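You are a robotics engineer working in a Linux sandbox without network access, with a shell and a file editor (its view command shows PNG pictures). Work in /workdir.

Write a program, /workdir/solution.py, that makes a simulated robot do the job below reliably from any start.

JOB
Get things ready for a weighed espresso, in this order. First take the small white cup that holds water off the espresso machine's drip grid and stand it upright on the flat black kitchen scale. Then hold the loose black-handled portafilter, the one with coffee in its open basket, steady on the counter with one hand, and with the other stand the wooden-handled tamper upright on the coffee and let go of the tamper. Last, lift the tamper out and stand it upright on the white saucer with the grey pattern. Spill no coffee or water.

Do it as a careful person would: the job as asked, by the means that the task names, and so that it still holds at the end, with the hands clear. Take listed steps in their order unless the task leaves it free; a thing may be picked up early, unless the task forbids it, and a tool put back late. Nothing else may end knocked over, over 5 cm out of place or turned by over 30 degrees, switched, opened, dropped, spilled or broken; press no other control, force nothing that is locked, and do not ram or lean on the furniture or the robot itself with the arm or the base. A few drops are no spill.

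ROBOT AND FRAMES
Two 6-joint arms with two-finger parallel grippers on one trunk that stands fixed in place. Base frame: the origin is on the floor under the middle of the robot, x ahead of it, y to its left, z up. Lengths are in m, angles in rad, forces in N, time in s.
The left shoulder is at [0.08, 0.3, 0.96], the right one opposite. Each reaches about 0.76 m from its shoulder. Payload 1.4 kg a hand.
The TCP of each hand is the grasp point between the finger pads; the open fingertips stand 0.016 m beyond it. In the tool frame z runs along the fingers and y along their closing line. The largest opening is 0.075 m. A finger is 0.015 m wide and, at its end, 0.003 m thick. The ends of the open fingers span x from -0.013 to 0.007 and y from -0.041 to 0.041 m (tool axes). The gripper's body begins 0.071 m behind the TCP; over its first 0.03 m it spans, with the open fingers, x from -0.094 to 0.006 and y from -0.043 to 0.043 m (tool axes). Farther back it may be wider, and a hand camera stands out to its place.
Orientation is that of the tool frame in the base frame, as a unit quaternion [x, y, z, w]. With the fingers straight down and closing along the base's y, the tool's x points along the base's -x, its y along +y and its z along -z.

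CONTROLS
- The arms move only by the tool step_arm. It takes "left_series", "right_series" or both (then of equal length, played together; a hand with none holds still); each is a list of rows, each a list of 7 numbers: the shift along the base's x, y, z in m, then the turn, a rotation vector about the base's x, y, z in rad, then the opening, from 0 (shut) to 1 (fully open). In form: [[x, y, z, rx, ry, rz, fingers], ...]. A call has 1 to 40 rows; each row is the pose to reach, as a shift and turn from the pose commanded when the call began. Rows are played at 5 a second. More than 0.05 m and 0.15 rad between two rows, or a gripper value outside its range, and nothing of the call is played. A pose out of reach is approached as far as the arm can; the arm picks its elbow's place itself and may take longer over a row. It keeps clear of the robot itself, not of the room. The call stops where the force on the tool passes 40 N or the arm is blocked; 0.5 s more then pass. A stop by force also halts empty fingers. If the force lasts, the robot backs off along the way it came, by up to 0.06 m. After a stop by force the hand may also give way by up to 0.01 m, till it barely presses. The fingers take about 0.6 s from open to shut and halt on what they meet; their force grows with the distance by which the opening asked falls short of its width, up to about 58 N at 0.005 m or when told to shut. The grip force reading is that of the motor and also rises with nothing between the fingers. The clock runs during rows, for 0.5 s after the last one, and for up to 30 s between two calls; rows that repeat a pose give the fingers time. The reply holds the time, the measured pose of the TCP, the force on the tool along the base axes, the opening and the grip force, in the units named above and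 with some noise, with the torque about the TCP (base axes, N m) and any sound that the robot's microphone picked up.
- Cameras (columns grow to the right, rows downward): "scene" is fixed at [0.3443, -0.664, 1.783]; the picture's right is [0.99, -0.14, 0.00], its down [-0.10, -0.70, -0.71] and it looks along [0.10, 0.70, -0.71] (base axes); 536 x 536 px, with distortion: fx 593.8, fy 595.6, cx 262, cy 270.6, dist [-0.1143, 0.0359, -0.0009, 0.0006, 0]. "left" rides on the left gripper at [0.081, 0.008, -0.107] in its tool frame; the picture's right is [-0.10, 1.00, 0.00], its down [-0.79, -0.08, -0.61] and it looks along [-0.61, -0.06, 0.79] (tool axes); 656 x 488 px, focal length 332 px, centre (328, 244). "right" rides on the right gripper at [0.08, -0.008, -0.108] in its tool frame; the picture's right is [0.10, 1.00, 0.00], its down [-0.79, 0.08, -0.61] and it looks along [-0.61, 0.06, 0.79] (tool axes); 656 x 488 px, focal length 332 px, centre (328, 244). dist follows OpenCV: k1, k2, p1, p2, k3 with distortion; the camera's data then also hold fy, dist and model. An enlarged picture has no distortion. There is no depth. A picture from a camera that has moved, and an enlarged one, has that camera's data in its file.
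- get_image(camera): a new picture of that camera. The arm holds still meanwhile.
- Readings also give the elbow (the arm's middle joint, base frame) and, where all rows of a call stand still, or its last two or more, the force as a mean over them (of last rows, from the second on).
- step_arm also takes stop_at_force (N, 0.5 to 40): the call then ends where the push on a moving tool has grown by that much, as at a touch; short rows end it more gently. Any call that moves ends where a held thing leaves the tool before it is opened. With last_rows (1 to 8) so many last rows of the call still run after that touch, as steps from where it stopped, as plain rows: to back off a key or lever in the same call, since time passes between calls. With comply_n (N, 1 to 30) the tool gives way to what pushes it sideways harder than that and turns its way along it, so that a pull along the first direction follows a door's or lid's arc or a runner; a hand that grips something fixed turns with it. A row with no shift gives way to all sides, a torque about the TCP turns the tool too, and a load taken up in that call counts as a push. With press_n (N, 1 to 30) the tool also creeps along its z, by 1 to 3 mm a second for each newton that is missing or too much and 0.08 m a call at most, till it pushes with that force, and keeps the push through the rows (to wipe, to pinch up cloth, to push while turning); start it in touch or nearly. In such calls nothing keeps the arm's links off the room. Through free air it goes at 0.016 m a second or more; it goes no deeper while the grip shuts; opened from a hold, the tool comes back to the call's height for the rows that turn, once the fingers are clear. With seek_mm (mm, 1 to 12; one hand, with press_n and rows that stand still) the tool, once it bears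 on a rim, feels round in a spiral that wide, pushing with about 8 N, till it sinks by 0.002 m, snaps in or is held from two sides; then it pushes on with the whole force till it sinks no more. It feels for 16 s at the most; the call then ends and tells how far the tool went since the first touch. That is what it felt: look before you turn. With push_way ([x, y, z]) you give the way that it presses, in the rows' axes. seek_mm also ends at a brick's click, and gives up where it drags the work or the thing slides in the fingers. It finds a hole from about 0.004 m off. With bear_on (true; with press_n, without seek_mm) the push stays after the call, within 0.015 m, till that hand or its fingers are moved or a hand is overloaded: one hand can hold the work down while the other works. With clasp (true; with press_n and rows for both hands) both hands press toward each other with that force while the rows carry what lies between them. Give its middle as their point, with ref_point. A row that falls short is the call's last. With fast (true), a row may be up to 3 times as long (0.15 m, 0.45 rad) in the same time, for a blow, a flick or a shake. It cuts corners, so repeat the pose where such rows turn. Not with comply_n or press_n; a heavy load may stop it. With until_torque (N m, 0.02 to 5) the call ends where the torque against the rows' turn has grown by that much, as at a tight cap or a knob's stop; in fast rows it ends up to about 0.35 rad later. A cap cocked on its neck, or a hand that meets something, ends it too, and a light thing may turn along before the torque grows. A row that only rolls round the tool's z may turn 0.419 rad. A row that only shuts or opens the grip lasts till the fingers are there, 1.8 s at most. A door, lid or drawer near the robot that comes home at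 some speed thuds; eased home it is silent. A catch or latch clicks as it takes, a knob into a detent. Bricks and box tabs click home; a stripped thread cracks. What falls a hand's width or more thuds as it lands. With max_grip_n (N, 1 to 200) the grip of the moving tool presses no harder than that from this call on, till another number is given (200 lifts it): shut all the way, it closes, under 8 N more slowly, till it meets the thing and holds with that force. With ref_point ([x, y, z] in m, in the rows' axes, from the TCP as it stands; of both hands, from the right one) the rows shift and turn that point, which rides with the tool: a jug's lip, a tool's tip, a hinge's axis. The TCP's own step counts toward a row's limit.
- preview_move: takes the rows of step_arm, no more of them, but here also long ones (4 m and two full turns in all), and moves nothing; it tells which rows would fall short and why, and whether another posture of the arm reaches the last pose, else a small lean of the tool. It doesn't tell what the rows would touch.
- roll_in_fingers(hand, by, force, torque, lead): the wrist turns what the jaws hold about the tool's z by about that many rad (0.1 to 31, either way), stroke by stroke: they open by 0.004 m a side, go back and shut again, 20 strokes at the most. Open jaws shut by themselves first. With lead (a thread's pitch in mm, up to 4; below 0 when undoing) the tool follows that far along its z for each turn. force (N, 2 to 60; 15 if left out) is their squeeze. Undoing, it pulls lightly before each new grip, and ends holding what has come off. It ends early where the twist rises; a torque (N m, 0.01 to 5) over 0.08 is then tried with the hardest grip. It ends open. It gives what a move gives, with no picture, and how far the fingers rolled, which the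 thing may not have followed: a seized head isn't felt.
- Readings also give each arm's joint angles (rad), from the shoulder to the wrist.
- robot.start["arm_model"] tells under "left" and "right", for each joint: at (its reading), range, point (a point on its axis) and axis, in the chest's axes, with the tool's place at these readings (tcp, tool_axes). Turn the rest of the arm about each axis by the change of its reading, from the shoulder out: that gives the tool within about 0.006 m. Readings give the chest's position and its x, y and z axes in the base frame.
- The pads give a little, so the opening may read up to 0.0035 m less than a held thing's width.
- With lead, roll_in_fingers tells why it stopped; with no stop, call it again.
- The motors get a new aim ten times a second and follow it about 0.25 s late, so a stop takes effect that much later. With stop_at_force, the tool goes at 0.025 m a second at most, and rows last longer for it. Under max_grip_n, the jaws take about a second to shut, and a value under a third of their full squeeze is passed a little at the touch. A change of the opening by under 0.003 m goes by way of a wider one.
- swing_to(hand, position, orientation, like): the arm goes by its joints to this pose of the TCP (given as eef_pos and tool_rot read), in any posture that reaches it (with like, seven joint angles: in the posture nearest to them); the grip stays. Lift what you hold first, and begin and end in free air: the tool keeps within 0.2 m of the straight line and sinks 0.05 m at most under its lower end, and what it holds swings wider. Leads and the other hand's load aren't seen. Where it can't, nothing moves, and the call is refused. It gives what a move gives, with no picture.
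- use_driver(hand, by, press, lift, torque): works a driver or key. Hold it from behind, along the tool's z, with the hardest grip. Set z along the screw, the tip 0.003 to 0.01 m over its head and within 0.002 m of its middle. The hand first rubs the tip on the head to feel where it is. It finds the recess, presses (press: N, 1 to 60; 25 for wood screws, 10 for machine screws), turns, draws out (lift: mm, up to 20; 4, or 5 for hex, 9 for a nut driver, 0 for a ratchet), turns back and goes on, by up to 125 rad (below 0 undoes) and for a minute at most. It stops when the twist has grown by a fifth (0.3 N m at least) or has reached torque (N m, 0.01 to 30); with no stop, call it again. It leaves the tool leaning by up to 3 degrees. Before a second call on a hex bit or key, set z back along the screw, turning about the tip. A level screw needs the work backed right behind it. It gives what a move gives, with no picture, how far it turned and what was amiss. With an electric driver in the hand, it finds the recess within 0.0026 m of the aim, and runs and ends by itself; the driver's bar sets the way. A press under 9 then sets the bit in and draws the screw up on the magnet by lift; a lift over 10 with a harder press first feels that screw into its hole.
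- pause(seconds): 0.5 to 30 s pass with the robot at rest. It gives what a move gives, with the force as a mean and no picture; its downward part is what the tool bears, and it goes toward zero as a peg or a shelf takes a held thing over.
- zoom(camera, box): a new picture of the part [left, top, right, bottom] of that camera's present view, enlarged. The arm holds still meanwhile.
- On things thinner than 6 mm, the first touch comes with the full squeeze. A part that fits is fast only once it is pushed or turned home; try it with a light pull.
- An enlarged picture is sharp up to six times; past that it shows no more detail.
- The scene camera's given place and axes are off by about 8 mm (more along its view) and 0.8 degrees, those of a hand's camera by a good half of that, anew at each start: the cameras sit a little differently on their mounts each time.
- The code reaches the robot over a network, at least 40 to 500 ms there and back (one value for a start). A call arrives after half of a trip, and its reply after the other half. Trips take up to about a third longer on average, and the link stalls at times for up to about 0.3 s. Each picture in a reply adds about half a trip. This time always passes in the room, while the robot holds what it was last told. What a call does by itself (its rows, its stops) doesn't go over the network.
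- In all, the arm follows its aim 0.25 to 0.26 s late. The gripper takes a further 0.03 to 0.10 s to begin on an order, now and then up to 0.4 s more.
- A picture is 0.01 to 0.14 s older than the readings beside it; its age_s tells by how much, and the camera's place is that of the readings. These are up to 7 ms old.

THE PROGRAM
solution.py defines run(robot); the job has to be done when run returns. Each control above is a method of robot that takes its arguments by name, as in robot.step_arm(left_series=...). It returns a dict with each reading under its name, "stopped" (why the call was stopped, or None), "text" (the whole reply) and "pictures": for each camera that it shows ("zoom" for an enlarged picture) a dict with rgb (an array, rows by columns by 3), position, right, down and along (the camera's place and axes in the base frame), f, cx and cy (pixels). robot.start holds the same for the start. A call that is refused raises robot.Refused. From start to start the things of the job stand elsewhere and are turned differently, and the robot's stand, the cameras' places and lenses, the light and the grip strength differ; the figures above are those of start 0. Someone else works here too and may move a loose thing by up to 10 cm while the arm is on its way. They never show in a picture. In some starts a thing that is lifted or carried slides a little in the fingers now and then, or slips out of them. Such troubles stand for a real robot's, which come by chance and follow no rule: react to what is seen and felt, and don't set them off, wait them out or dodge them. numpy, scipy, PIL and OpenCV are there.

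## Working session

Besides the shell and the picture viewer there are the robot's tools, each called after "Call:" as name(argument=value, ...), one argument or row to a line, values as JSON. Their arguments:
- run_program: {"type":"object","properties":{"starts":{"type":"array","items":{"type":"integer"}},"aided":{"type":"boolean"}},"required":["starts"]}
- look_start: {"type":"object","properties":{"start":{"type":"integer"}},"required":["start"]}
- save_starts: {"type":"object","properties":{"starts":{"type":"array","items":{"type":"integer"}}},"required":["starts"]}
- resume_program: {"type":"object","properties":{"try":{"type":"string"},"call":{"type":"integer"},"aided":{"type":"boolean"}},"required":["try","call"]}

Start 0 reads:
time: 0.0
left_eef_pos: [0.3138, 0.3018, 1.033]
left_tool_rot: [0.001, 1.0, 0.004, 0.02]
left_contact_force: [0.5, 0.2, 0.2]
left_wrist_torque: [-0.02, -0.02, 0.01]
left_gripper_width: 0.0751
left_grasp_force: 0.0
left_joint angles: [-0.002, 0.08, 0.0, 1.524, 1.497, 1.578, -0.003]
left_elbow: [0.101, 0.2999, 1.223]
right_eef_pos: [0.2363, -0.4633, 1.0346]
right_tool_rot: [0.003, 1.0, -0.005, -0.001]
right_contact_force: [0.2, 0.3, -0.7]
right_wrist_torque: [-0.03, -0.02, -0.05]
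right_gripper_width: 0.0751
right_grasp_force: 0.0
right_joint angles: [-0.632, 0.024, 0.0, 1.585, 1.529, 1.581, -0.628]
right_elbow: [0.081, -0.3149, 1.2239]
chest position: [0.0001, 0.0001, 0.9599]
chest axes: [[1.0, 0.0, 0.0], [0.0, 1.0, 0.0], [0.0, 0.0, 1.0]]
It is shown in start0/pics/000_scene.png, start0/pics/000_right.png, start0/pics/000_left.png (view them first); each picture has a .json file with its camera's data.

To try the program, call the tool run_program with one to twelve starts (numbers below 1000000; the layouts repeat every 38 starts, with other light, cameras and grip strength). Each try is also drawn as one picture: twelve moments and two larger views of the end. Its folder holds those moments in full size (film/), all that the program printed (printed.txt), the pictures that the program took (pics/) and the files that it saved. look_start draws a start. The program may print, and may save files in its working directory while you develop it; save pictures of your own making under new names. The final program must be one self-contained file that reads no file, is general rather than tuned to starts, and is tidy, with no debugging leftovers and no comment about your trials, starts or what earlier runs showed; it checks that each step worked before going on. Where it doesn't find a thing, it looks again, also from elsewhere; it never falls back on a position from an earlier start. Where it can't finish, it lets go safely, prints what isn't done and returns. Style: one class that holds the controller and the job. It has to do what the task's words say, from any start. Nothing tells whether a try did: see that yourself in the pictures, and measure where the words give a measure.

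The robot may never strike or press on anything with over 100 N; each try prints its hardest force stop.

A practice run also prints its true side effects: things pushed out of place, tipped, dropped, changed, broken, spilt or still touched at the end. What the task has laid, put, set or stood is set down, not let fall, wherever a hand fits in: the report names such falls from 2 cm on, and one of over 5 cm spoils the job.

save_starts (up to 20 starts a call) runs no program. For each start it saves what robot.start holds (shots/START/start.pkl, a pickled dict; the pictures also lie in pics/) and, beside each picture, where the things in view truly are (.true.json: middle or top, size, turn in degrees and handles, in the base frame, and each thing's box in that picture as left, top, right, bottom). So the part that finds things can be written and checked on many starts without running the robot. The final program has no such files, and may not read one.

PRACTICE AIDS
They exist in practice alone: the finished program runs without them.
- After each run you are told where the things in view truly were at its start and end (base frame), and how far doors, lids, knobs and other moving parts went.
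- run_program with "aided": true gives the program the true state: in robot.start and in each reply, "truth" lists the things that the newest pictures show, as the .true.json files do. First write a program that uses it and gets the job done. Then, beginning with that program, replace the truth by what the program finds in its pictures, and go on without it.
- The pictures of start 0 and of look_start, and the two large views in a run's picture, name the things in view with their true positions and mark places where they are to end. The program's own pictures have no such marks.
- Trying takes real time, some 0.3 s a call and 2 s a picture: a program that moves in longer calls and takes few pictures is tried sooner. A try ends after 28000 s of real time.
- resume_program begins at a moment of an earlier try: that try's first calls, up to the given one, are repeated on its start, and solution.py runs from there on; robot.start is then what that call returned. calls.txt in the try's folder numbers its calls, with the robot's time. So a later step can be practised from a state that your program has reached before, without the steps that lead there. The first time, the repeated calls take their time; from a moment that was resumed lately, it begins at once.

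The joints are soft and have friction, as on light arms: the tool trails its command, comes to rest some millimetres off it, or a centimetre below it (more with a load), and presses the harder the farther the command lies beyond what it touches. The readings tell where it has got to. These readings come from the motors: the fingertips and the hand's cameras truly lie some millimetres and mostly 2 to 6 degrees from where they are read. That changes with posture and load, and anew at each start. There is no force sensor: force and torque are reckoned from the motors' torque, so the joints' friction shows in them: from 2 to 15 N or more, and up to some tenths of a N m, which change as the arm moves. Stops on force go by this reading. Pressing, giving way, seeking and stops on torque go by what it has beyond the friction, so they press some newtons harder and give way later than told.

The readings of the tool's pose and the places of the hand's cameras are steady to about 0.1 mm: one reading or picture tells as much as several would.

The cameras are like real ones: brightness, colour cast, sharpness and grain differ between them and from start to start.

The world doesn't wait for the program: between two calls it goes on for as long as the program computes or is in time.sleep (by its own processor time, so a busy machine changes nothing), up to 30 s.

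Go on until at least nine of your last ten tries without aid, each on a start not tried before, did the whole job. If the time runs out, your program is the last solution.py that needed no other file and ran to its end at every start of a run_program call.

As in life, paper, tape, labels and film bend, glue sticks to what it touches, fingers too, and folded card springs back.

```bash
cd /workdir; ls -laR . | head -50; nproc; free -g; python3 -c "import numpy, scipy, cv2, PIL; print(numpy.__version__, scipy.__version__, cv2.__version__, PIL.__version__)"; python3 --version; pip list 2>/dev/null
```

```text
.:
total 16
drwxr-xr-x  4 agent agent 4096 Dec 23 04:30 .
drwxr-xr-x 22 root  root  4096 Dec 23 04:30 ..
drwxr-xr-x  2 agent agent 4096 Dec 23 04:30 pics
drwxr-xr-x  3 agent agent 4096 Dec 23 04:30 start0

./pics:
total 8
drwxr-xr-x 2 agent agent 4096 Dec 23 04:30 .
drwxr-xr-x 4 agent agent 4096 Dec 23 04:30 ..

./start0:
total 12
drwxr-xr-x 3 agent agent 4096 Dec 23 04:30 .
drwxr-xr-x 4 agent agent 4096 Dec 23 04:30 ..
drwxr-xr-x 2 agent agent 4096 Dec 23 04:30 pics

./start0/pics:
total 1260
drwxr-xr-x 2 agent agent   4096 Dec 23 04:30 .
drwxr-xr-x 3 agent agent   4096 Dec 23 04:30 ..
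-rw-r--r-- 1 agent agent    196 Jan  1  1970 000_left.json
-rw-r--r-- 1 agent agent 457890 Jan  1  1970 000_left.png
-rw-r--r-- 1 agent agent    197 Jan  1  1970 000_right.json
-rw-r--r-- 1 agent agent 373353 Jan  1  1970 000_right.png
-rw-r--r-- 1 agent agent    276 Jan  1  1970 000_scene.json
-rw-r--r-- 1 agent agent 433940 Jan  1  1970 000_scene.png
2
               total        used        free      shared  buff/cache   available
Mem:               3           0           3           0           0           3
Swap:              0           0           0
2.3.5 1.16.1 4.12.0 12.3.0
Python 3.13.15
```

View /workdir/start0/pics/000_scene.png

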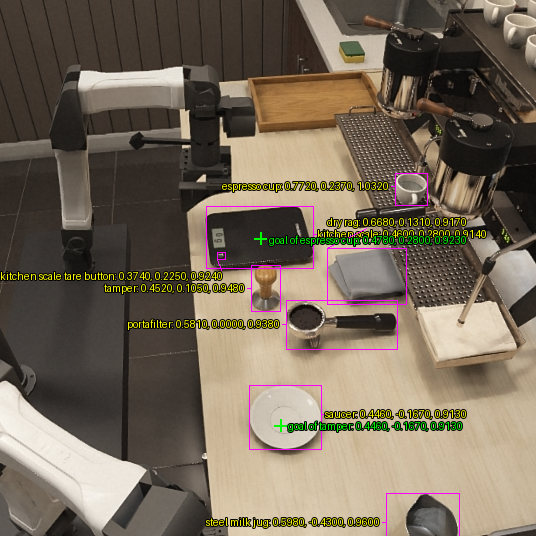

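View /workdir/start0/pics/000_left.png

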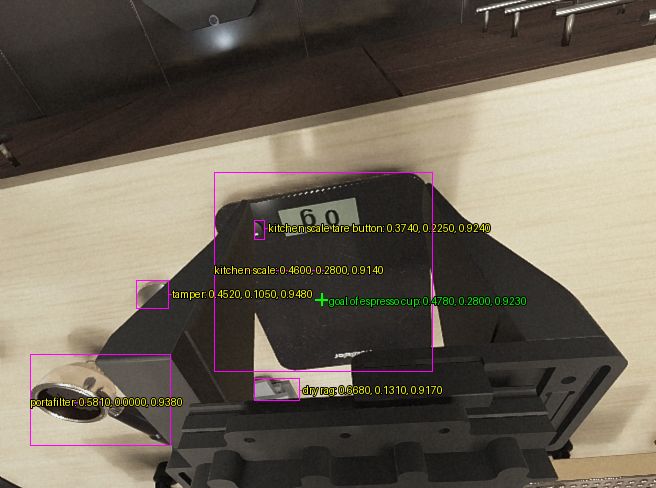

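View /workdir/start0/pics/000_right.png

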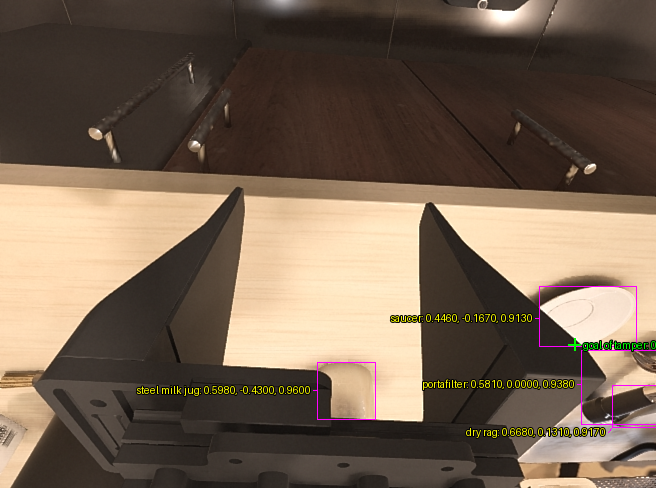

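Call:
save_starts(
  starts=[0,1,2,3,4,5,6,7,8,9,10,11,12,13,14,15,16,17,18,19],
)

```text
shots/0: start.pkl, pics/000_scene.true.json, pics/000_right.true.json, pics/000_left.true.json
shots/1: start.pkl, pics/000_scene.true.json, pics/000_right.true.json, pics/000_left.true.json
shots/2: start.pkl, pics/000_scene.true.json, pics/000_right.true.json, pics/000_left.true.json
shots/3: start.pkl, pics/000_scene.true.json, pics/000_right.true.json, pics/000_left.true.json
shots/4: start.pkl, pics/000_scene.true.json, pics/000_right.true.json, pics/000_left.true.json
shots/5: start.pkl, pics/000_scene.true.json, pics/000_right.true.json, pics/000_left.true.json
shots/6: start.pkl, pics/000_scene.true.json, pics/000_right.true.json, pics/000_left.true.json
shots/7: start.pkl, pics/000_scene.true.json, pics/000_right.true.json, pics/000_left.true.json
shots/8: start.pkl, pics/000_scene.true.json, pics/000_right.true.json, pics/000_left.true.json
shots/9: start.pkl, pics/000_scene.true.json, pics/000_right.true.json, pics/000_left.true.json
shots/10: start.pkl, pics/000_scene.true.json, pics/000_right.true.json, pics/000_left.true.json
shots/11: start.pkl, pics/000_scene.true.json, pics/000_right.true.json, pics/000_left.true.json
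shots/12: start.pkl, pics/000_scene.true.json, pics/000_right.true.json, pics/000_left.true.json
shots/13: start.pkl, pics/000_scene.true.json, pics/000_right.true.json, pics/000_left.true.json
shots/14: start.pkl, pics/000_scene.true.json, pics/000_right.true.json, pics/000_left.true.json
shots/15: start.pkl, pics/000_scene.true.json, pics/000_right.true.json, pics/000_left.true.json
shots/16: start.pkl, pics/000_scene.true.json, pics/000_right.true.json, pics/000_left.true.json
shots/17: start.pkl, pics/000_scene.true.json, pics/000_right.true.json, pics/000_left.true.json
shots/18: start.pkl, pics/000_scene.true.json, pics/000_right.true.json, pics/000_left.true.json
shots/19: start.pkl, pics/000_scene.true.json, pics/000_right.true.json, pics/000_left.true.json
```

```bash
cd /workdir; cat start0/pics/*.json; ls -R shots | head -40
```

```text
{"position": [0.228, 0.3094, 1.1378], "right": [0.0991, 0.995, 0.0118], "down": [0.762, -0.0836, 0.6422], "along": [0.6399, -0.0546, -0.7665], "f": 332.1, "cx": 328.0, "cy": 244.0, "age_s": 0.051}{"position": [0.1565, -0.4692, 1.1433], "right": [-0.0931, 0.9956, -0.0099], "down": [0.789, 0.0799, 0.6092], "along": [0.6073, 0.049, -0.793], "f": 332.1, "cx": 328.0, "cy": 244.0, "age_s": 0.027}{"position": [0.3443, -0.664, 1.783], "right": [0.9896, -0.1436, 0.0], "down": [-0.1017, -0.7007, -0.7062], "along": [0.1014, 0.6988, -0.7081], "f": 593.8, "cx": 262.0, "cy": 270.6, "fy": 595.6, "dist": [-0.1143, 0.0359, -0.0009, 0.0006, 0], "model": "radial", "age_s": 0.034}shots:
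0
1
10
11
12
13
14
15
16
17
18
19
2
3
4
5
6
7
8
9

shots/0:
pics
start.pkl

shots/0/pics:
000_left.json
000_left.png
000_left.true.json
000_right.json
000_right.png
000_right.true.json
000_scene.json
000_scene.png
000_scene.true.json

shots/1:
pics
start.pkl
```

```bash
cd /workdir; cat shots/0/pics/000_scene.true.json; echo; python3 -c "
import pickle
s=pickle.load(open('shots/0/start.pkl','rb'))
for k,v in s.items():
    if k=='pictures':
        for c,p in v.items(): print(c,{a:(b if a!='rgb' else b.shape) for a,b in p.items()})
    else: print(k,':',v)
"
python3 -c "
from PIL import Image
for g in range(0,20,6):
    ims=[Image.open(f'shots/{i}/pics/000_scene.png') for i in range(g,min(g+6,20))]
    W=Image.new('RGB',(536*3,536*2))
    for k,im in enumerate(ims): W.paste(im,(k%3*536,k//3*536))
    W.save(f'/tmp/m{g}.png')
"
```

```text
{"time_s": 0.0, "things": [{"name": "espresso cup", "centre": [0.772, 0.237, 1.032], "size": [0.084, 0.063, 0.053], "yaw": -98.0, "tilt": 0, "foot_top_z": [1.005, 1.058], "box": [395, 173, 427, 205]}, {"name": "kitchen scale pan", "top": [0.478, 0.28, 0.923], "size": [0.146, 0.14], "yaw": -90.0}, {"name": "portafilter", "centre": [0.581, 0.0, 0.938], "size": [0.085, 0.211, 0.073], "yaw": 92.0, "tilt": 2, "foot_top_z": [0.899, 0.978], "handles": [[0.617, 0.001, 0.934]], "box": [286, 300, 397, 349]}, {"name": "tamper", "centre": [0.452, 0.105, 0.948], "size": [0.057, 0.057, 0.086], "yaw": 127.0, "tilt": 0, "foot_top_z": [0.905, 0.991], "box": [251, 265, 280, 311]}, {"name": "left portafilter", "top": [0.51, -0.002, 0.955], "size": [0.042, 0.042], "yaw": 92.0}, {"name": "saucer", "centre": [0.446, -0.167, 0.913], "size": [0.12, 0.118, 0.016], "yaw": 158.0, "tilt": 0, "foot_top_z": [0.905, 0.921], "box": [249, 385, 321, 449]}, {"name": "kitchen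 scale tare button", "centre": [0.374, 0.225, 0.924], "handles": [[0.374, 0.225, 0.926]], "moves": "slides", "axis": [0.0, 0.0, -1.0], "now": -0.0, "shut_open": [0.0, 0.002], "box": [217, 252, 225, 259]}, {"name": "kitchen scale", "centre": [0.46, 0.28, 0.914], "size": [0.17, 0.22, 0.018], "yaw": -90.0, "tilt": 0, "foot_top_z": [0.905, 0.923], "box": [206, 206, 313, 268]}, {"name": "steel milk jug", "centre": [0.598, -0.43, 0.96], "size": [0.125, 0.086, 0.11], "yaw": -95.0, "tilt": 0, "foot_top_z": [0.905, 1.015], "handles": [[0.593, -0.491, 0.975]], "box": [386, 493, 459, 550]}, {"name": "dry rag", "centre": [0.668, 0.131, 0.917], "corners": [[0.729, 0.077, 0.909], [0.728, 0.196, 0.916], [0.591, 0.169, 0.915], [0.616, 0.067, 0.932]], "top_z": 0.939, "own_corners": [[0.611, 0.19, 0.908], [0.607, 0.18, 0.914], [0.591, 0.169, 0.915], [0.612, 0.189, 0.924]], "lies_open": 0.29, "box": [327, 248, 406, 304]}]}
stopped : None
text : time: 0.0
left_eef_pos: [0.3138, 0.3018, 1.033]
left_tool_rot: [0.001, 1.0, 0.004, 0.02]
left_contact_force: [0.5, 0.2, 0.2]
left_wrist_torque: [-0.02, -0.02, 0.01]
left_gripper_width: 0.0751
left_grasp_force: 0.0
left_joint angles: [-0.002, 0.08, 0.0, 1.524, 1.497, 1.578, -0.003]
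left_elbow: [0.101, 0.2999, 1.223]
right_eef_pos: [0.2363, -0.4633, 1.0346]
right_tool_rot: [0.003, 1.0, -0.005, -0.001]
right_contact_force: [0.2, 0.3, -0.7]
right_wrist_torque: [-0.03, -0.02, -0.05]
right_gripper_width: 0.0751
right_grasp_force: 0.0
right_joint angles: [-0.632, 0.024, 0.0, 1.585, 1.529, 1.581, -0.628]
right_elbow: [0.081, -0.3149, 1.2239]
chest position: [0.0001, 0.0001, 0.9599]
chest axes: [[1.0, 0.0, 0.0], [0.0, 1.0, 0.0], [0.0, 0.0, 1.0]]
time : 0.0
left_eef_pos : [0.3138, 0.3018, 1.033]
left_tool_rot : [0.001, 1.0, 0.004, 0.02]
left_contact_force : [0.5, 0.2, 0.2]
left_wrist_torque : [-0.02, -0.02, 0.01]
left_gripper_width : 0.0751
left_grasp_force : 0.0
left_joint angles : [-0.002, 0.08, 0.0, 1.524, 1.497, 1.578, -0.003]
left_elbow : [0.101, 0.2999, 1.223]
right_eef_pos : [0.2363, -0.4633, 1.0346]
right_tool_rot : [0.003, 1.0, -0.005, -0.001]
right_contact_force : [0.2, 0.3, -0.7]
right_wrist_torque : [-0.03, -0.02, -0.05]
right_gripper_width : 0.0751
right_grasp_force : 0.0
right_joint angles : [-0.632, 0.024, 0.0, 1.585, 1.529, 1.581, -0.628]
right_elbow : [0.081, -0.3149, 1.2239]
chest position : [0.0001, 0.0001, 0.9599]
chest axes : [[1.0, 0.0, 0.0], [0.0, 1.0, 0.0], [0.0, 0.0, 1.0]]
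scene {'position': array([ 0.3443, -0.664 ,  1.783 ]), 'right': array([ 0.9896, -0.1436,  0.    ]), 'down': array([-0.1017, -0.7007, -0.7062]), 'along': array([ 0.1014,  0.6988, -0.7081]), 'f': 593.8, 'cx': 262.0, 'cy': 270.6, 'fy': 595.6, 'dist': array([-0.1143,  0.0359, -0.0009,  0.0006,  0.    ]), 'model': 'radial', 'age_s': 0.034, 'rgb': (536, 536, 3)}
right {'position': array([ 0.1565, -0.4692,  1.1433]), 'right': array([-0.0931,  0.9956, -0.0099]), 'down': array([0.789 , 0.0799, 0.6092]), 'along': array([ 0.6073,  0.049 , -0.793 ]), 'f': 332.1, 'cx': 328.0, 'cy': 244.0, 'age_s': 0.027, 'rgb': (488, 656, 3)}
left {'position': array([0.228 , 0.3094, 1.1378]), 'right': array([0.0991, 0.995 , 0.0118]), 'down': array([ 0.762 , -0.0836,  0.6422]), 'along': array([ 0.6399, -0.0546, -0.7665]), 'f': 332.1, 'cx': 328.0, 'cy': 244.0, 'age_s': 0.051, 'rgb': (488, 656, 3)}
arm_model : {'left': {'at': [-0.00157, 0.08046, 0.0, 1.52315, 1.49767, 1.57795, -0.00367], 'range': [[-2.58309, 3.01942], [-1.53589, 2.05949], [0.0, 0.0], [0.03491, 3.05433], [-1.53589, 1.53589], [0.03491, 3.10669], [-2.05949, 2.05949]], 'point': [[0.06, 0.3, -0.0409], [0.08, 0.3, 0.0], [0.08, 0.3, 0.0], [0.1012, 0.3, 0.2631], [0.3481, 0.3004, 0.3151], [0.3905, 0.3005, 0.2427], [0.3525, 0.3007, 0.2059]], 'axis': [[0.0, 0.0, -1.0], [-0.0015, 1.0, 0.0], [0.0, 0.0, 0.0], [-0.0015, 1.0, 0.0], [-0.0015, 1.0, 0.0], [0.9992, 0.0015, 0.0402], [-0.0402, -0.0073, 0.9992]], 'slides': [False, False, False, False, False, False, False], 'tcp': [0.3138, 0.3017, 0.0732], 'tool_axes': [[-0.9992, 0.0021, -0.0402], [0.0018, 1.0, 0.0074], [0.0402, 0.0073, -0.9992]]}, 'right': {'at': [-0.63216, 0.02374, 0.0, 1.58389, 1.52926, 1.58074, -0.62779], 'range': [[-2.58309, 3.01942], [-1.53589, 2.05949], [0.0, 0.0], [0.03491, 3.05433], [-1.53589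, 1.53589], [0.03491, 3.10669], [-2.05949, 2.05949]], 'point': [[0.06, -0.3, -0.0409], [0.0762, -0.3118, 0.0], [0.0762, -0.3118, 0.0], [0.0812, -0.3155, 0.2639], [0.2805, -0.4615, 0.3149], [0.3126, -0.485, 0.241], [0.2807, -0.4621, 0.2056]], 'axis': [[0.0, 0.0, 1.0], [0.5909, 0.8068, 0.0], [0.0, 0.0, 0.0], [0.5909, 0.8068, 0.0], [0.5909, 0.8068, 0.0], [-0.8068, 0.5908, -0.0046], [-0.0022, -0.0108, -0.9999]], 'slides': [False, False, False, False, False, False, False], 'tcp': [0.2364, -0.4633, 0.0747], 'tool_axes': [[-1.0, 0.0044, 0.0021], [0.0044, 0.9999, -0.0108], [-0.0022, -0.0108, -0.9999]]}}
```

View /tmp/m0.png

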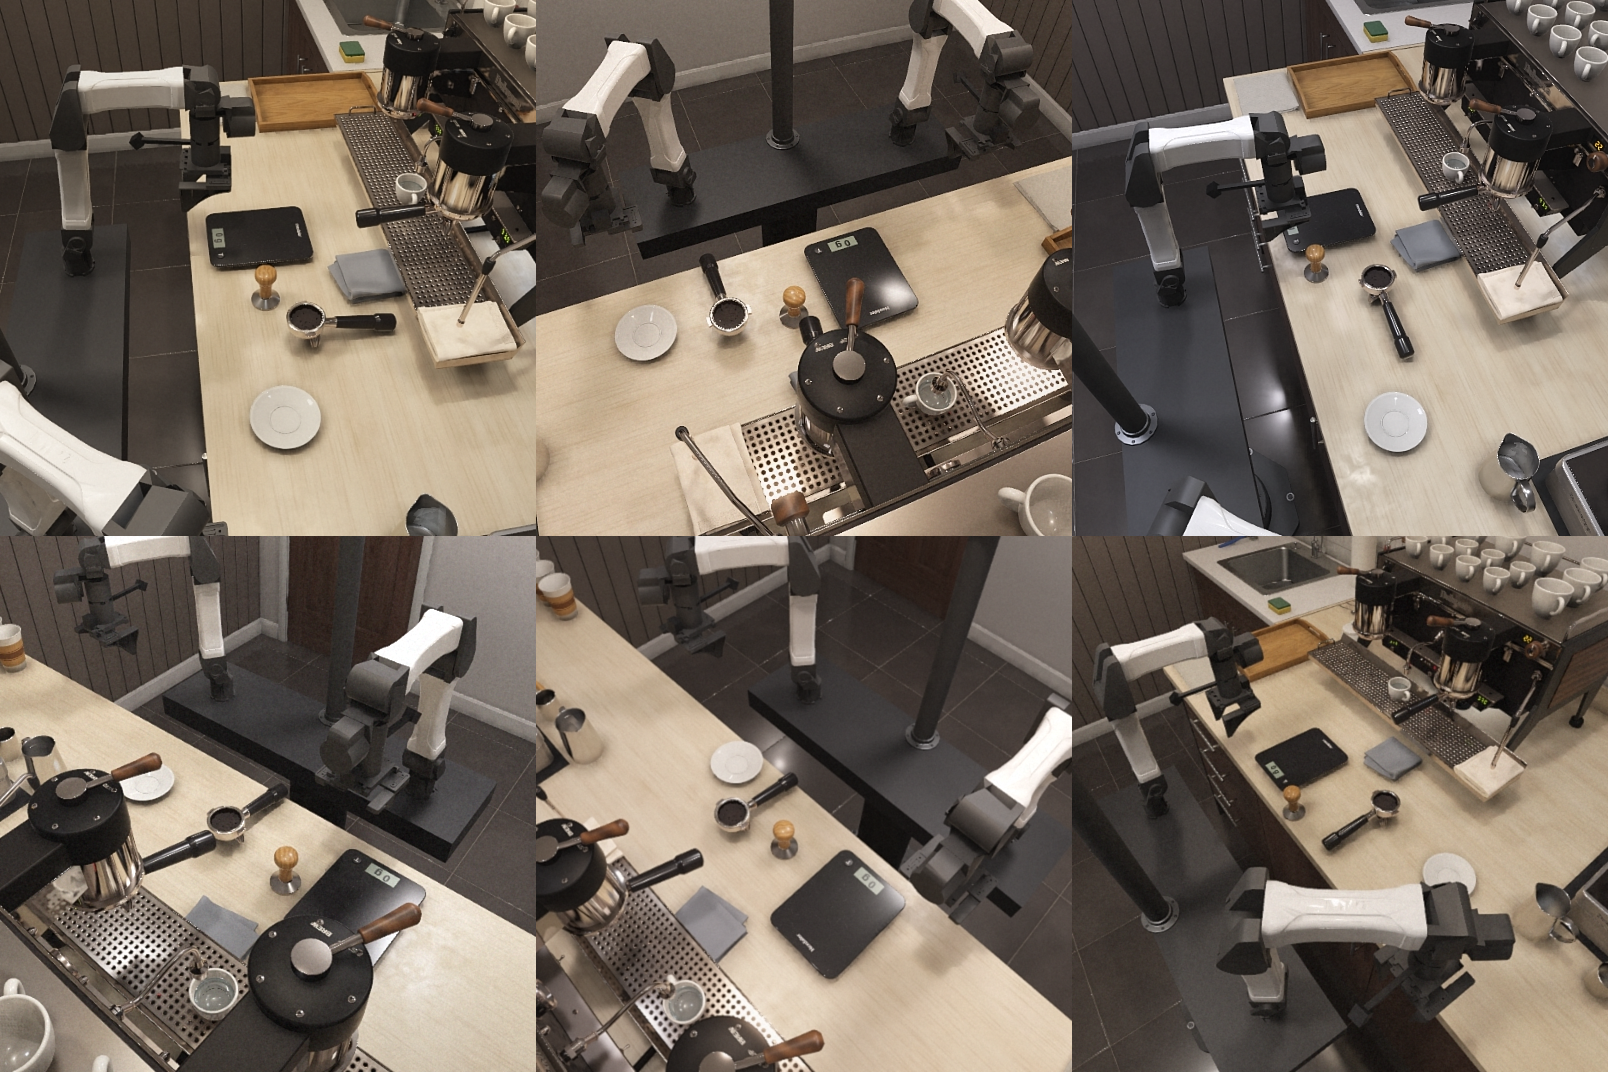

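View /tmp/m6.png

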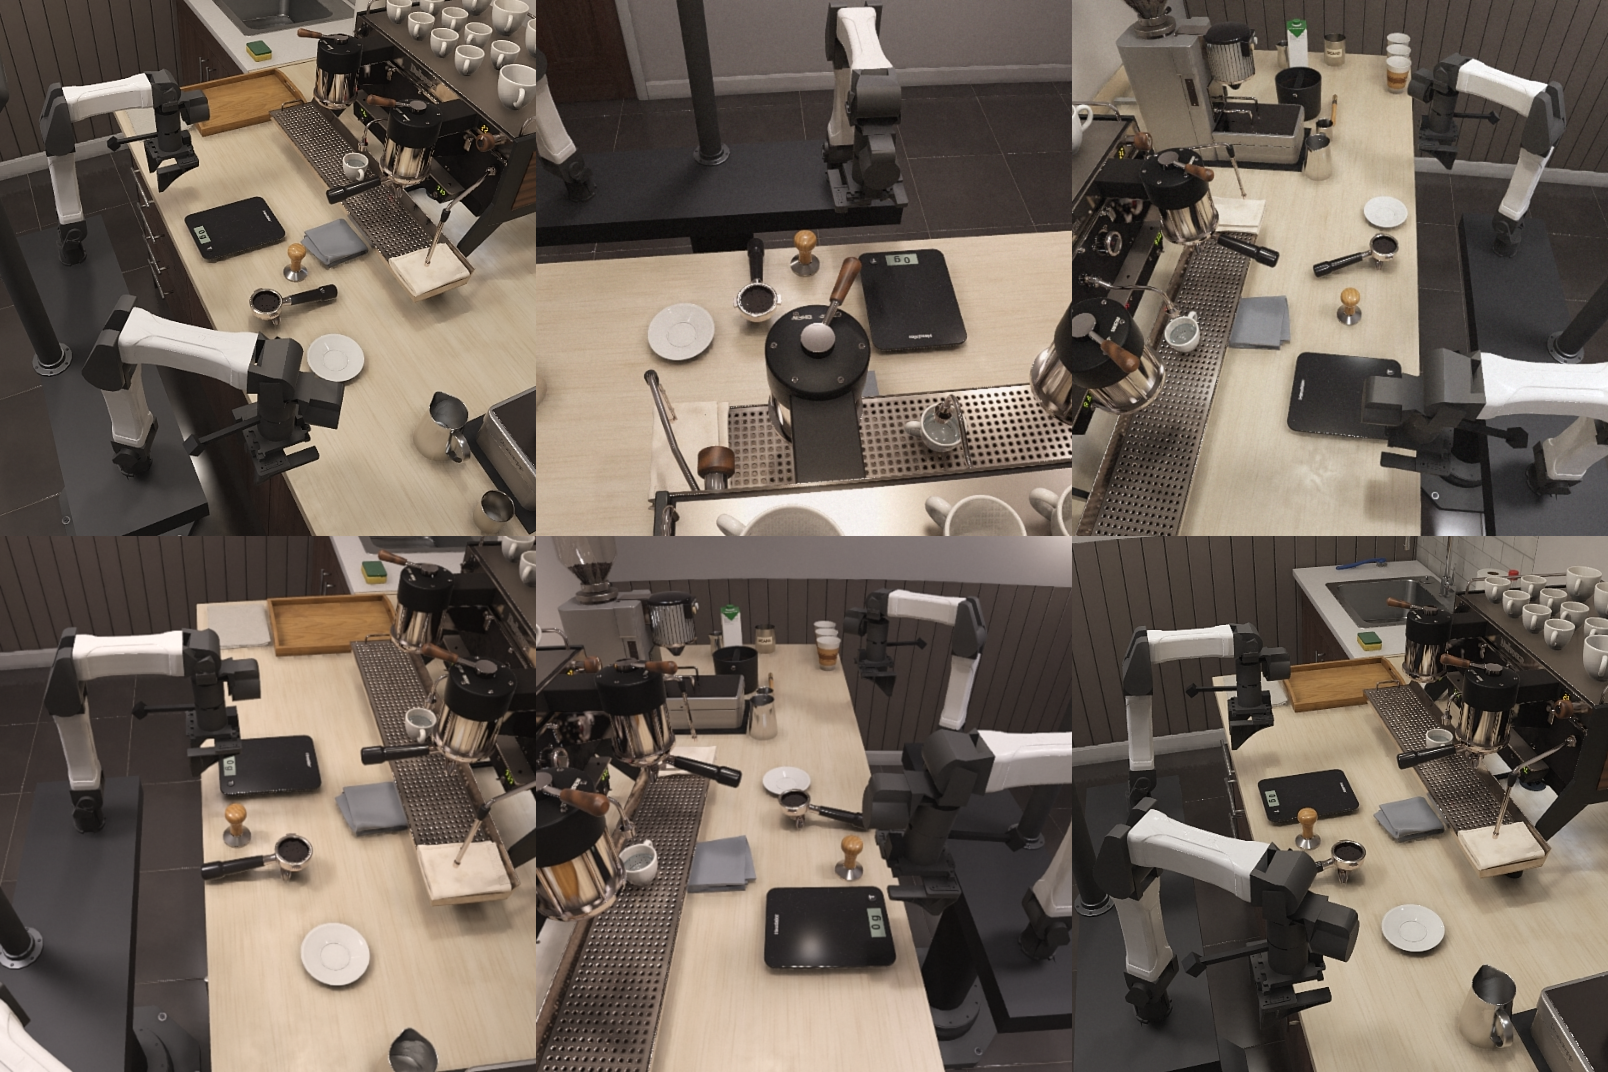

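```bash
cd /workdir; cat > tab.py <<'E'
import json,pickle,sys,glob,numpy as np
for i in sorted(int(d.split('/')[1]) for d in glob.glob('shots/*')):
    T={}
    for c in ['scene','left','right']:
        for t in json.load(open(f'shots/{i}/pics/000_{c}.true.json'))['things']: T.setdefault(t['name'],t)
    s=pickle.load(open(f'shots/{i}/start.pkl','rb'))
    def f(n,k='centre'):
        t=T.get(n)
        if not t: return '   -   '
        return '%.3f %.3f %.3f y%d'%(*t.get('centre',t.get('top')),t['yaw'])
    print(i,'cup',f('espresso cup'),'|pan',f('kitchen scale pan'),'|bask',f('left portafilter'),'|tamp',f('tamper'),'|sau',f('saucer'))
print()
names=set()
for i in sorted(int(d.split('/')[1]) for d in glob.glob('shots/*')):
    s=pickle.load(open(f'shots/{i}/start.pkl','rb'))
    for c in ['scene','left','right']:
        for t in json.load(open(f'shots/{i}/pics/000_{c}.true.json'))['things']: names.add(t['name'])
    p=s['pictures']['scene']
    print(i,s['left_eef_pos'],s['right_eef_pos'],s['chest position'],p['position'],p['f'],p['rgb'].shape,s['pictures']['left']['f'],s['pictures']['left']['rgb'].shape, p.get('model'), s['pictures']['left'].get('dist'))
print(names)
E
python3 tab.py
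```

```text
0 cup 0.772 0.237 1.032 y-98 |pan 0.478 0.280 0.923 y-90 |bask 0.510 -0.002 0.955 y92 |tamp 0.452 0.105 0.948 y127 |sau 0.446 -0.167 0.913 y158
1 cup 0.772 -0.063 1.032 y-98 |pan 0.478 -0.020 0.923 y-90 |bask 0.481 -0.300 0.955 y-90 |tamp 0.492 -0.176 0.948 y-92 |sau 0.432 -0.456 0.913 y-101
2 cup 0.772 0.337 1.032 y-98 |pan 0.478 0.380 0.923 y-90 |bask 0.511 0.138 0.955 y3 |tamp 0.398 0.234 0.948 y-61 |sau 0.448 -0.158 0.913 y23
3 cup 0.772 0.337 1.032 y-98 |pan 0.478 0.380 0.923 y-90 |bask 0.481 0.100 0.955 y-90 |tamp 0.487 0.246 0.948 y-94 |sau 0.469 -0.143 0.913 y84
4 cup 0.772 0.137 1.032 y-98 |pan 0.478 0.180 0.923 y-90 |bask 0.481 -0.100 0.955 y-90 |tamp 0.437 0.005 0.948 y10 |sau 0.369 -0.224 0.913 y-4
5 cup 0.772 0.137 1.032 y-98 |pan 0.478 0.180 0.923 y-90 |bask 0.518 -0.105 0.955 y-92 |tamp 0.346 0.039 0.948 y71 |sau 0.528 -0.325 0.913 y20
6 cup 0.772 0.137 1.032 y-98 |pan 0.478 0.180 0.923 y-90 |bask 0.418 -0.116 0.955 y92 |tamp 0.539 -0.013 0.948 y-14 |sau 0.508 -0.272 0.913 y-76
7 cup 0.772 0.337 1.032 y-98 |pan 0.478 0.380 0.923 y-90 |bask 0.481 0.100 0.955 y-90 |tamp 0.359 0.194 0.948 y9 |sau 0.502 -0.039 0.913 y-107
8 cup 0.772 0.137 1.032 y-98 |pan 0.478 0.180 0.923 y-90 |bask 0.399 -0.179 0.955 y110 |tamp 0.469 -0.016 0.948 y151 |sau 0.395 -0.347 0.913 y10
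9 cup 0.772 0.337 1.032 y-98 |pan 0.478 0.380 0.923 y-90 |bask 0.481 0.100 0.955 y-90 |tamp 0.379 0.192 0.948 y174 |sau 0.532 -0.091 0.913 y140
10 cup 0.772 0.237 1.032 y-98 |pan 0.478 0.280 0.923 y-90 |bask 0.514 -0.011 0.955 y-98 |tamp 0.406 0.141 0.948 y-79 |sau 0.531 -0.151 0.913 y-163
11 cup 0.772 0.137 1.032 y-98 |pan 0.478 0.180 0.923 y-90 |bask 0.481 -0.100 0.955 y-90 |tamp 0.425 0.025 0.948 y-132 |sau 0.557 -0.284 0.913 y31
12 cup 0.772 -0.063 1.032 y-98 |pan 0.478 -0.020 0.923 y-90 |bask 0.523 -0.264 0.955 y0 |tamp 0.504 -0.157 0.948 y-8 |sau 0.384 -0.507 0.913 y125
13 cup 0.772 0.337 1.032 y-98 |pan 0.478 0.380 0.923 y-90 |bask 0.481 0.100 0.955 y-90 |tamp 0.381 0.243 0.948 y70 |sau 0.528 -0.080 0.913 y145
14 cup 0.772 0.237 1.032 y-98 |pan 0.478 0.280 0.923 y-90 |bask 0.494 -0.024 0.955 y93 |tamp 0.353 0.107 0.948 y-54 |sau 0.534 -0.227 0.913 y-36
15 cup 0.772 0.237 1.032 y-98 |pan 0.478 0.280 0.923 y-90 |bask 0.449 -0.052 0.955 y97 |tamp 0.340 0.121 0.948 y47 |sau 0.386 -0.199 0.913 y40
16 cup 0.772 0.237 1.032 y-98 |pan 0.478 0.280 0.923 y-90 |bask 0.538 0.018 0.955 y-82 |tamp 0.483 0.124 0.948 y-170 |sau 0.370 -0.243 0.913 y155
17 cup 0.772 -0.363 1.032 y-98 |pan 0.478 -0.320 0.923 y-90 |bask 0.369 -0.671 0.955 y86 |tamp 0.339 -0.506 0.948 y97 |sau 0.443 -0.865 0.913 y79
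18 cup 0.772 0.237 1.032 y-98 |pan 0.478 0.280 0.923 y-90 |bask 0.509 -0.044 0.955 y98 |tamp 0.386 0.138 0.948 y74 |sau 0.422 -0.194 0.913 y-102
19 cup 0.772 0.337 1.032 y-98 |pan 0.478 0.380 0.923 y-90 |bask 0.503 0.117 0.955 y84 |tamp 0.354 0.120 0.948 y-127 |sau 0.409 -0.050 0.913 y173

0 [0.3138, 0.3018, 1.033] [0.2363, -0.4633, 1.0346] [0.0001, 0.0001, 0.9599] [ 0.3443 -0.664   1.783 ] 593.8 (536, 536, 3) 332.1 (488, 656, 3) radial None
1 [0.3028, 0.3001, 1.033] [0.2363, -0.4642, 1.0344] [-0.0001, 0.0, 0.96] [ 0.9743 -0.376   1.8271] 535.5 (536, 536, 3) 332.1 (488, 656, 3) radial None
2 [0.305, 0.2997, 1.0328] [0.2403, -0.4636, 1.0346] [-0.0, -0.0, 0.96] [ 0.2339 -0.494   1.8802] 533.6 (536, 536, 3) 332.1 (488, 656, 3) radial None
3 [0.3064, 0.2996, 1.0335] [0.2367, -0.4624, 1.0345] [-0.0, 0.0001, 0.96] [0.9901 0.6038 1.7141] 559.2 (536, 536, 3) 332.1 (488, 656, 3) radial None
4 [0.3061, 0.3028, 1.033] [0.237, -0.4622, 1.0346] [-0.0002, -0.0001, 0.96] [0.7626 0.3688 1.8098] 498.3 (536, 536, 3) 332.1 (488, 656, 3) radial None
5 [0.3033, 0.3023, 1.0332] [0.2369, -0.4624, 1.0347] [0.0, -0.0001, 0.96] [ 0.0512 -0.5406  1.7432] 411.2 (536, 536, 3) 332.1 (488, 656, 3) radial None
6 [0.3062, 0.3024, 1.0331] [0.2366, -0.4631, 1.0348] [0.0, 0.0002, 0.96] [ 0.0698 -0.8805  1.9682] 602.6 (536, 536, 3) 332.1 (488, 656, 3) radial None
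7 [0.3055, 0.3004, 1.0337] [0.2369, -0.4629, 1.0347] [-0.0001, 0.0002, 0.96] [1.0892 0.1299 1.8095] 601.5 (536, 536, 3) 332.1 (488, 656, 3) radial None
8 [0.3053, 0.3006, 1.0329] [0.2379, -0.4608, 1.0337] [0.0002, 0.0, 0.9599] [0.457  0.521  1.7616] 437.6 (536, 536, 3) 332.1 (488, 656, 3) radial None
9 [0.3055, 0.3003, 1.0331] [0.2359, -0.4617, 1.0337] [0.0, 0.0, 0.9599] [ 0.3666 -0.576   1.8697] 609.5 (536, 536, 3) 332.1 (488, 656, 3) radial None
10 [0.3028, 0.3001, 1.0326] [0.2368, -0.4621, 1.0347] [-0.0001, -0.0002, 0.9601] [0.5252 0.7433 1.5598] 439.8 (536, 536, 3) 332.1 (488, 656, 3) radial None
11 [0.3065, 0.3003, 1.033] [0.2371, -0.4637, 1.0346] [0.0, 0.0001, 0.96] [ 0.1881 -1.0398  1.8399] 648.1 (536, 536, 3) 332.1 (488, 656, 3) radial None
12 [0.3061, 0.2996, 1.0334] [0.2367, -0.4636, 1.0347] [0.0001, -0.0001, 0.9601] [ 0.1279 -0.6557  1.7824] 474.7 (536, 536, 3) 332.1 (488, 656, 3) radial None
13 [0.3054, 0.3026, 1.0337] [0.2363, -0.4592, 1.034] [0.0001, 0.0001, 0.9602] [0.9088 0.4904 1.8081] 525.0 (536, 536, 3) 332.1 (488, 656, 3) radial None
14 [0.3061, 0.3026, 1.0334] [0.2368, -0.4625, 1.0345] [0.0002, -0.0001, 0.9601] [ 0.4861 -0.7867  1.6489] 577.0 (536, 536, 3) 332.1 (488, 656, 3) radial None
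15 [0.3066, 0.3007, 1.0332] [0.238, -0.4614, 1.0341] [0.0001, 0.0002, 0.96] [ 0.4202 -0.7713  1.6706] 524.0 (536, 536, 3) 332.1 (488, 656, 3) radial None
16 [0.3057, 0.3004, 1.0331] [0.236, -0.4591, 1.0336] [-0.0001, 0.0001, 0.9599] [ 0.0844 -0.5305  1.7842] 387.9 (536, 536, 3) 332.1 (488, 656, 3) radial None
17 [0.3066, 0.3022, 1.0328] [0.2368, -0.4643, 1.0344] [-0.0002, 0.0, 0.9601] [ 1.1099 -0.569   1.9632] 503.9 (536, 536, 3) 332.1 (488, 656, 3) radial None
18 [0.306, 0.2979, 1.0329] [0.2361, -0.4633, 1.0343] [0.0, 0.0001, 0.96] [ 1.0889 -0.0458  1.7807] 539.9 (536, 536, 3) 332.1 (488, 656, 3) radial None
19 [0.3063, 0.2999, 1.0334] [0.2368, -0.4625, 1.0346] [0.0001, 0.0, 0.9601] [ 0.459  -0.8487  1.552 ] 636.5 (536, 536, 3) 332.1 (488, 656, 3) radial None
{'espresso cup', 'paper cup', 'grinder brush', 'saucer', 'tamper', 'dry rag', 'tea towel', 'wooden tray', 'left portafilter', 'kitchen scale pan', 'kitchen scale', 'steel milk jug', 'dosing cup', 'top barista drawers barista drawer', 'portafilter', 'kitchen scale tare button'}
```

Call:
look_start(
  start=5,
)

```text
time: 0.0
left_eef_pos: [0.3033, 0.3023, 1.0332]
left_tool_rot: [0.0, 1.0, 0.003, -0.004]
left_contact_force: [0.2, -0.2, -0.2]
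left_wrist_torque: [0.07, 0.0, -0.05]
left_gripper_width: 0.075
left_grasp_force: 0.1
left_joint angles: [-0.005, 0.084, 0.0, 1.527, 1.539, 1.576, -0.005]
left_elbow: [0.102, 0.2999, 1.223]
right_eef_pos: [0.2369, -0.4624, 1.0347]
right_tool_rot: [0.001, 1.0, -0.004, -0.001]
right_contact_force: [0.6, -0.8, -0.3]
right_wrist_torque: [-0.02, 0.02, -0.01]
right_gripper_width: 0.075
right_grasp_force: 0.0
right_joint angles: [-0.63, 0.024, 0.0, 1.585, 1.531, 1.578, -0.628]
right_elbow: [0.0811, -0.3149, 1.224]
chest position: [0.0, -0.0001, 0.96]
chest axes: [[1.0, 0.0, 0.0], [0.0, 1.0, 0.0], [0.0, 0.0, 1.0]]
pictures: runs/002_start5/pics/000_scene.png, runs/002_start5/pics/000_right.png, runs/002_start5/pics/000_left.png
```

Call:
save_starts(
  starts=[20,21,22,23,24,25,26,27,28,29,30,31,32,33,34,35,36,37],
)

```text
shots/20: start.pkl, pics/000_scene.true.json, pics/000_right.true.json, pics/000_left.true.json
shots/21: start.pkl, pics/000_scene.true.json, pics/000_right.true.json, pics/000_left.true.json
shots/22: start.pkl, pics/000_scene.true.json, pics/000_right.true.json, pics/000_left.true.json
shots/23: start.pkl, pics/000_scene.true.json, pics/000_right.true.json, pics/000_left.true.json
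shots/24: start.pkl, pics/000_scene.true.json, pics/000_right.true.json, pics/000_left.true.json
shots/25: start.pkl, pics/000_scene.true.json, pics/000_right.true.json, pics/000_left.true.json
shots/26: start.pkl, pics/000_scene.true.json, pics/000_right.true.json, pics/000_left.true.json
shots/27: start.pkl, pics/000_scene.true.json, pics/000_right.true.json, pics/000_left.true.json
shots/28: start.pkl, pics/000_scene.true.json, pics/000_right.true.json, pics/000_left.true.json
shots/29: start.pkl, pics/000_scene.true.json, pics/000_right.true.json, pics/000_left.true.json
shots/30: start.pkl, pics/000_scene.true.json, pics/000_right.true.json, pics/000_left.true.json
shots/31: start.pkl, pics/000_scene.true.json, pics/000_right.true.json, pics/000_left.true.json
shots/32: start.pkl, pics/000_scene.true.json, pics/000_right.true.json, pics/000_left.true.json
shots/33: start.pkl, pics/000_scene.true.json, pics/000_right.true.json, pics/000_left.true.json
shots/34: start.pkl, pics/000_scene.true.json, pics/000_right.true.json, pics/000_left.true.json
shots/35: start.pkl, pics/000_scene.true.json, pics/000_right.true.json, pics/000_left.true.json
shots/36: start.pkl, pics/000_scene.true.json, pics/000_right.true.json, pics/000_left.true.json
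shots/37: start.pkl, pics/000_scene.true.json, pics/000_right.true.json, pics/000_left.true.json
```

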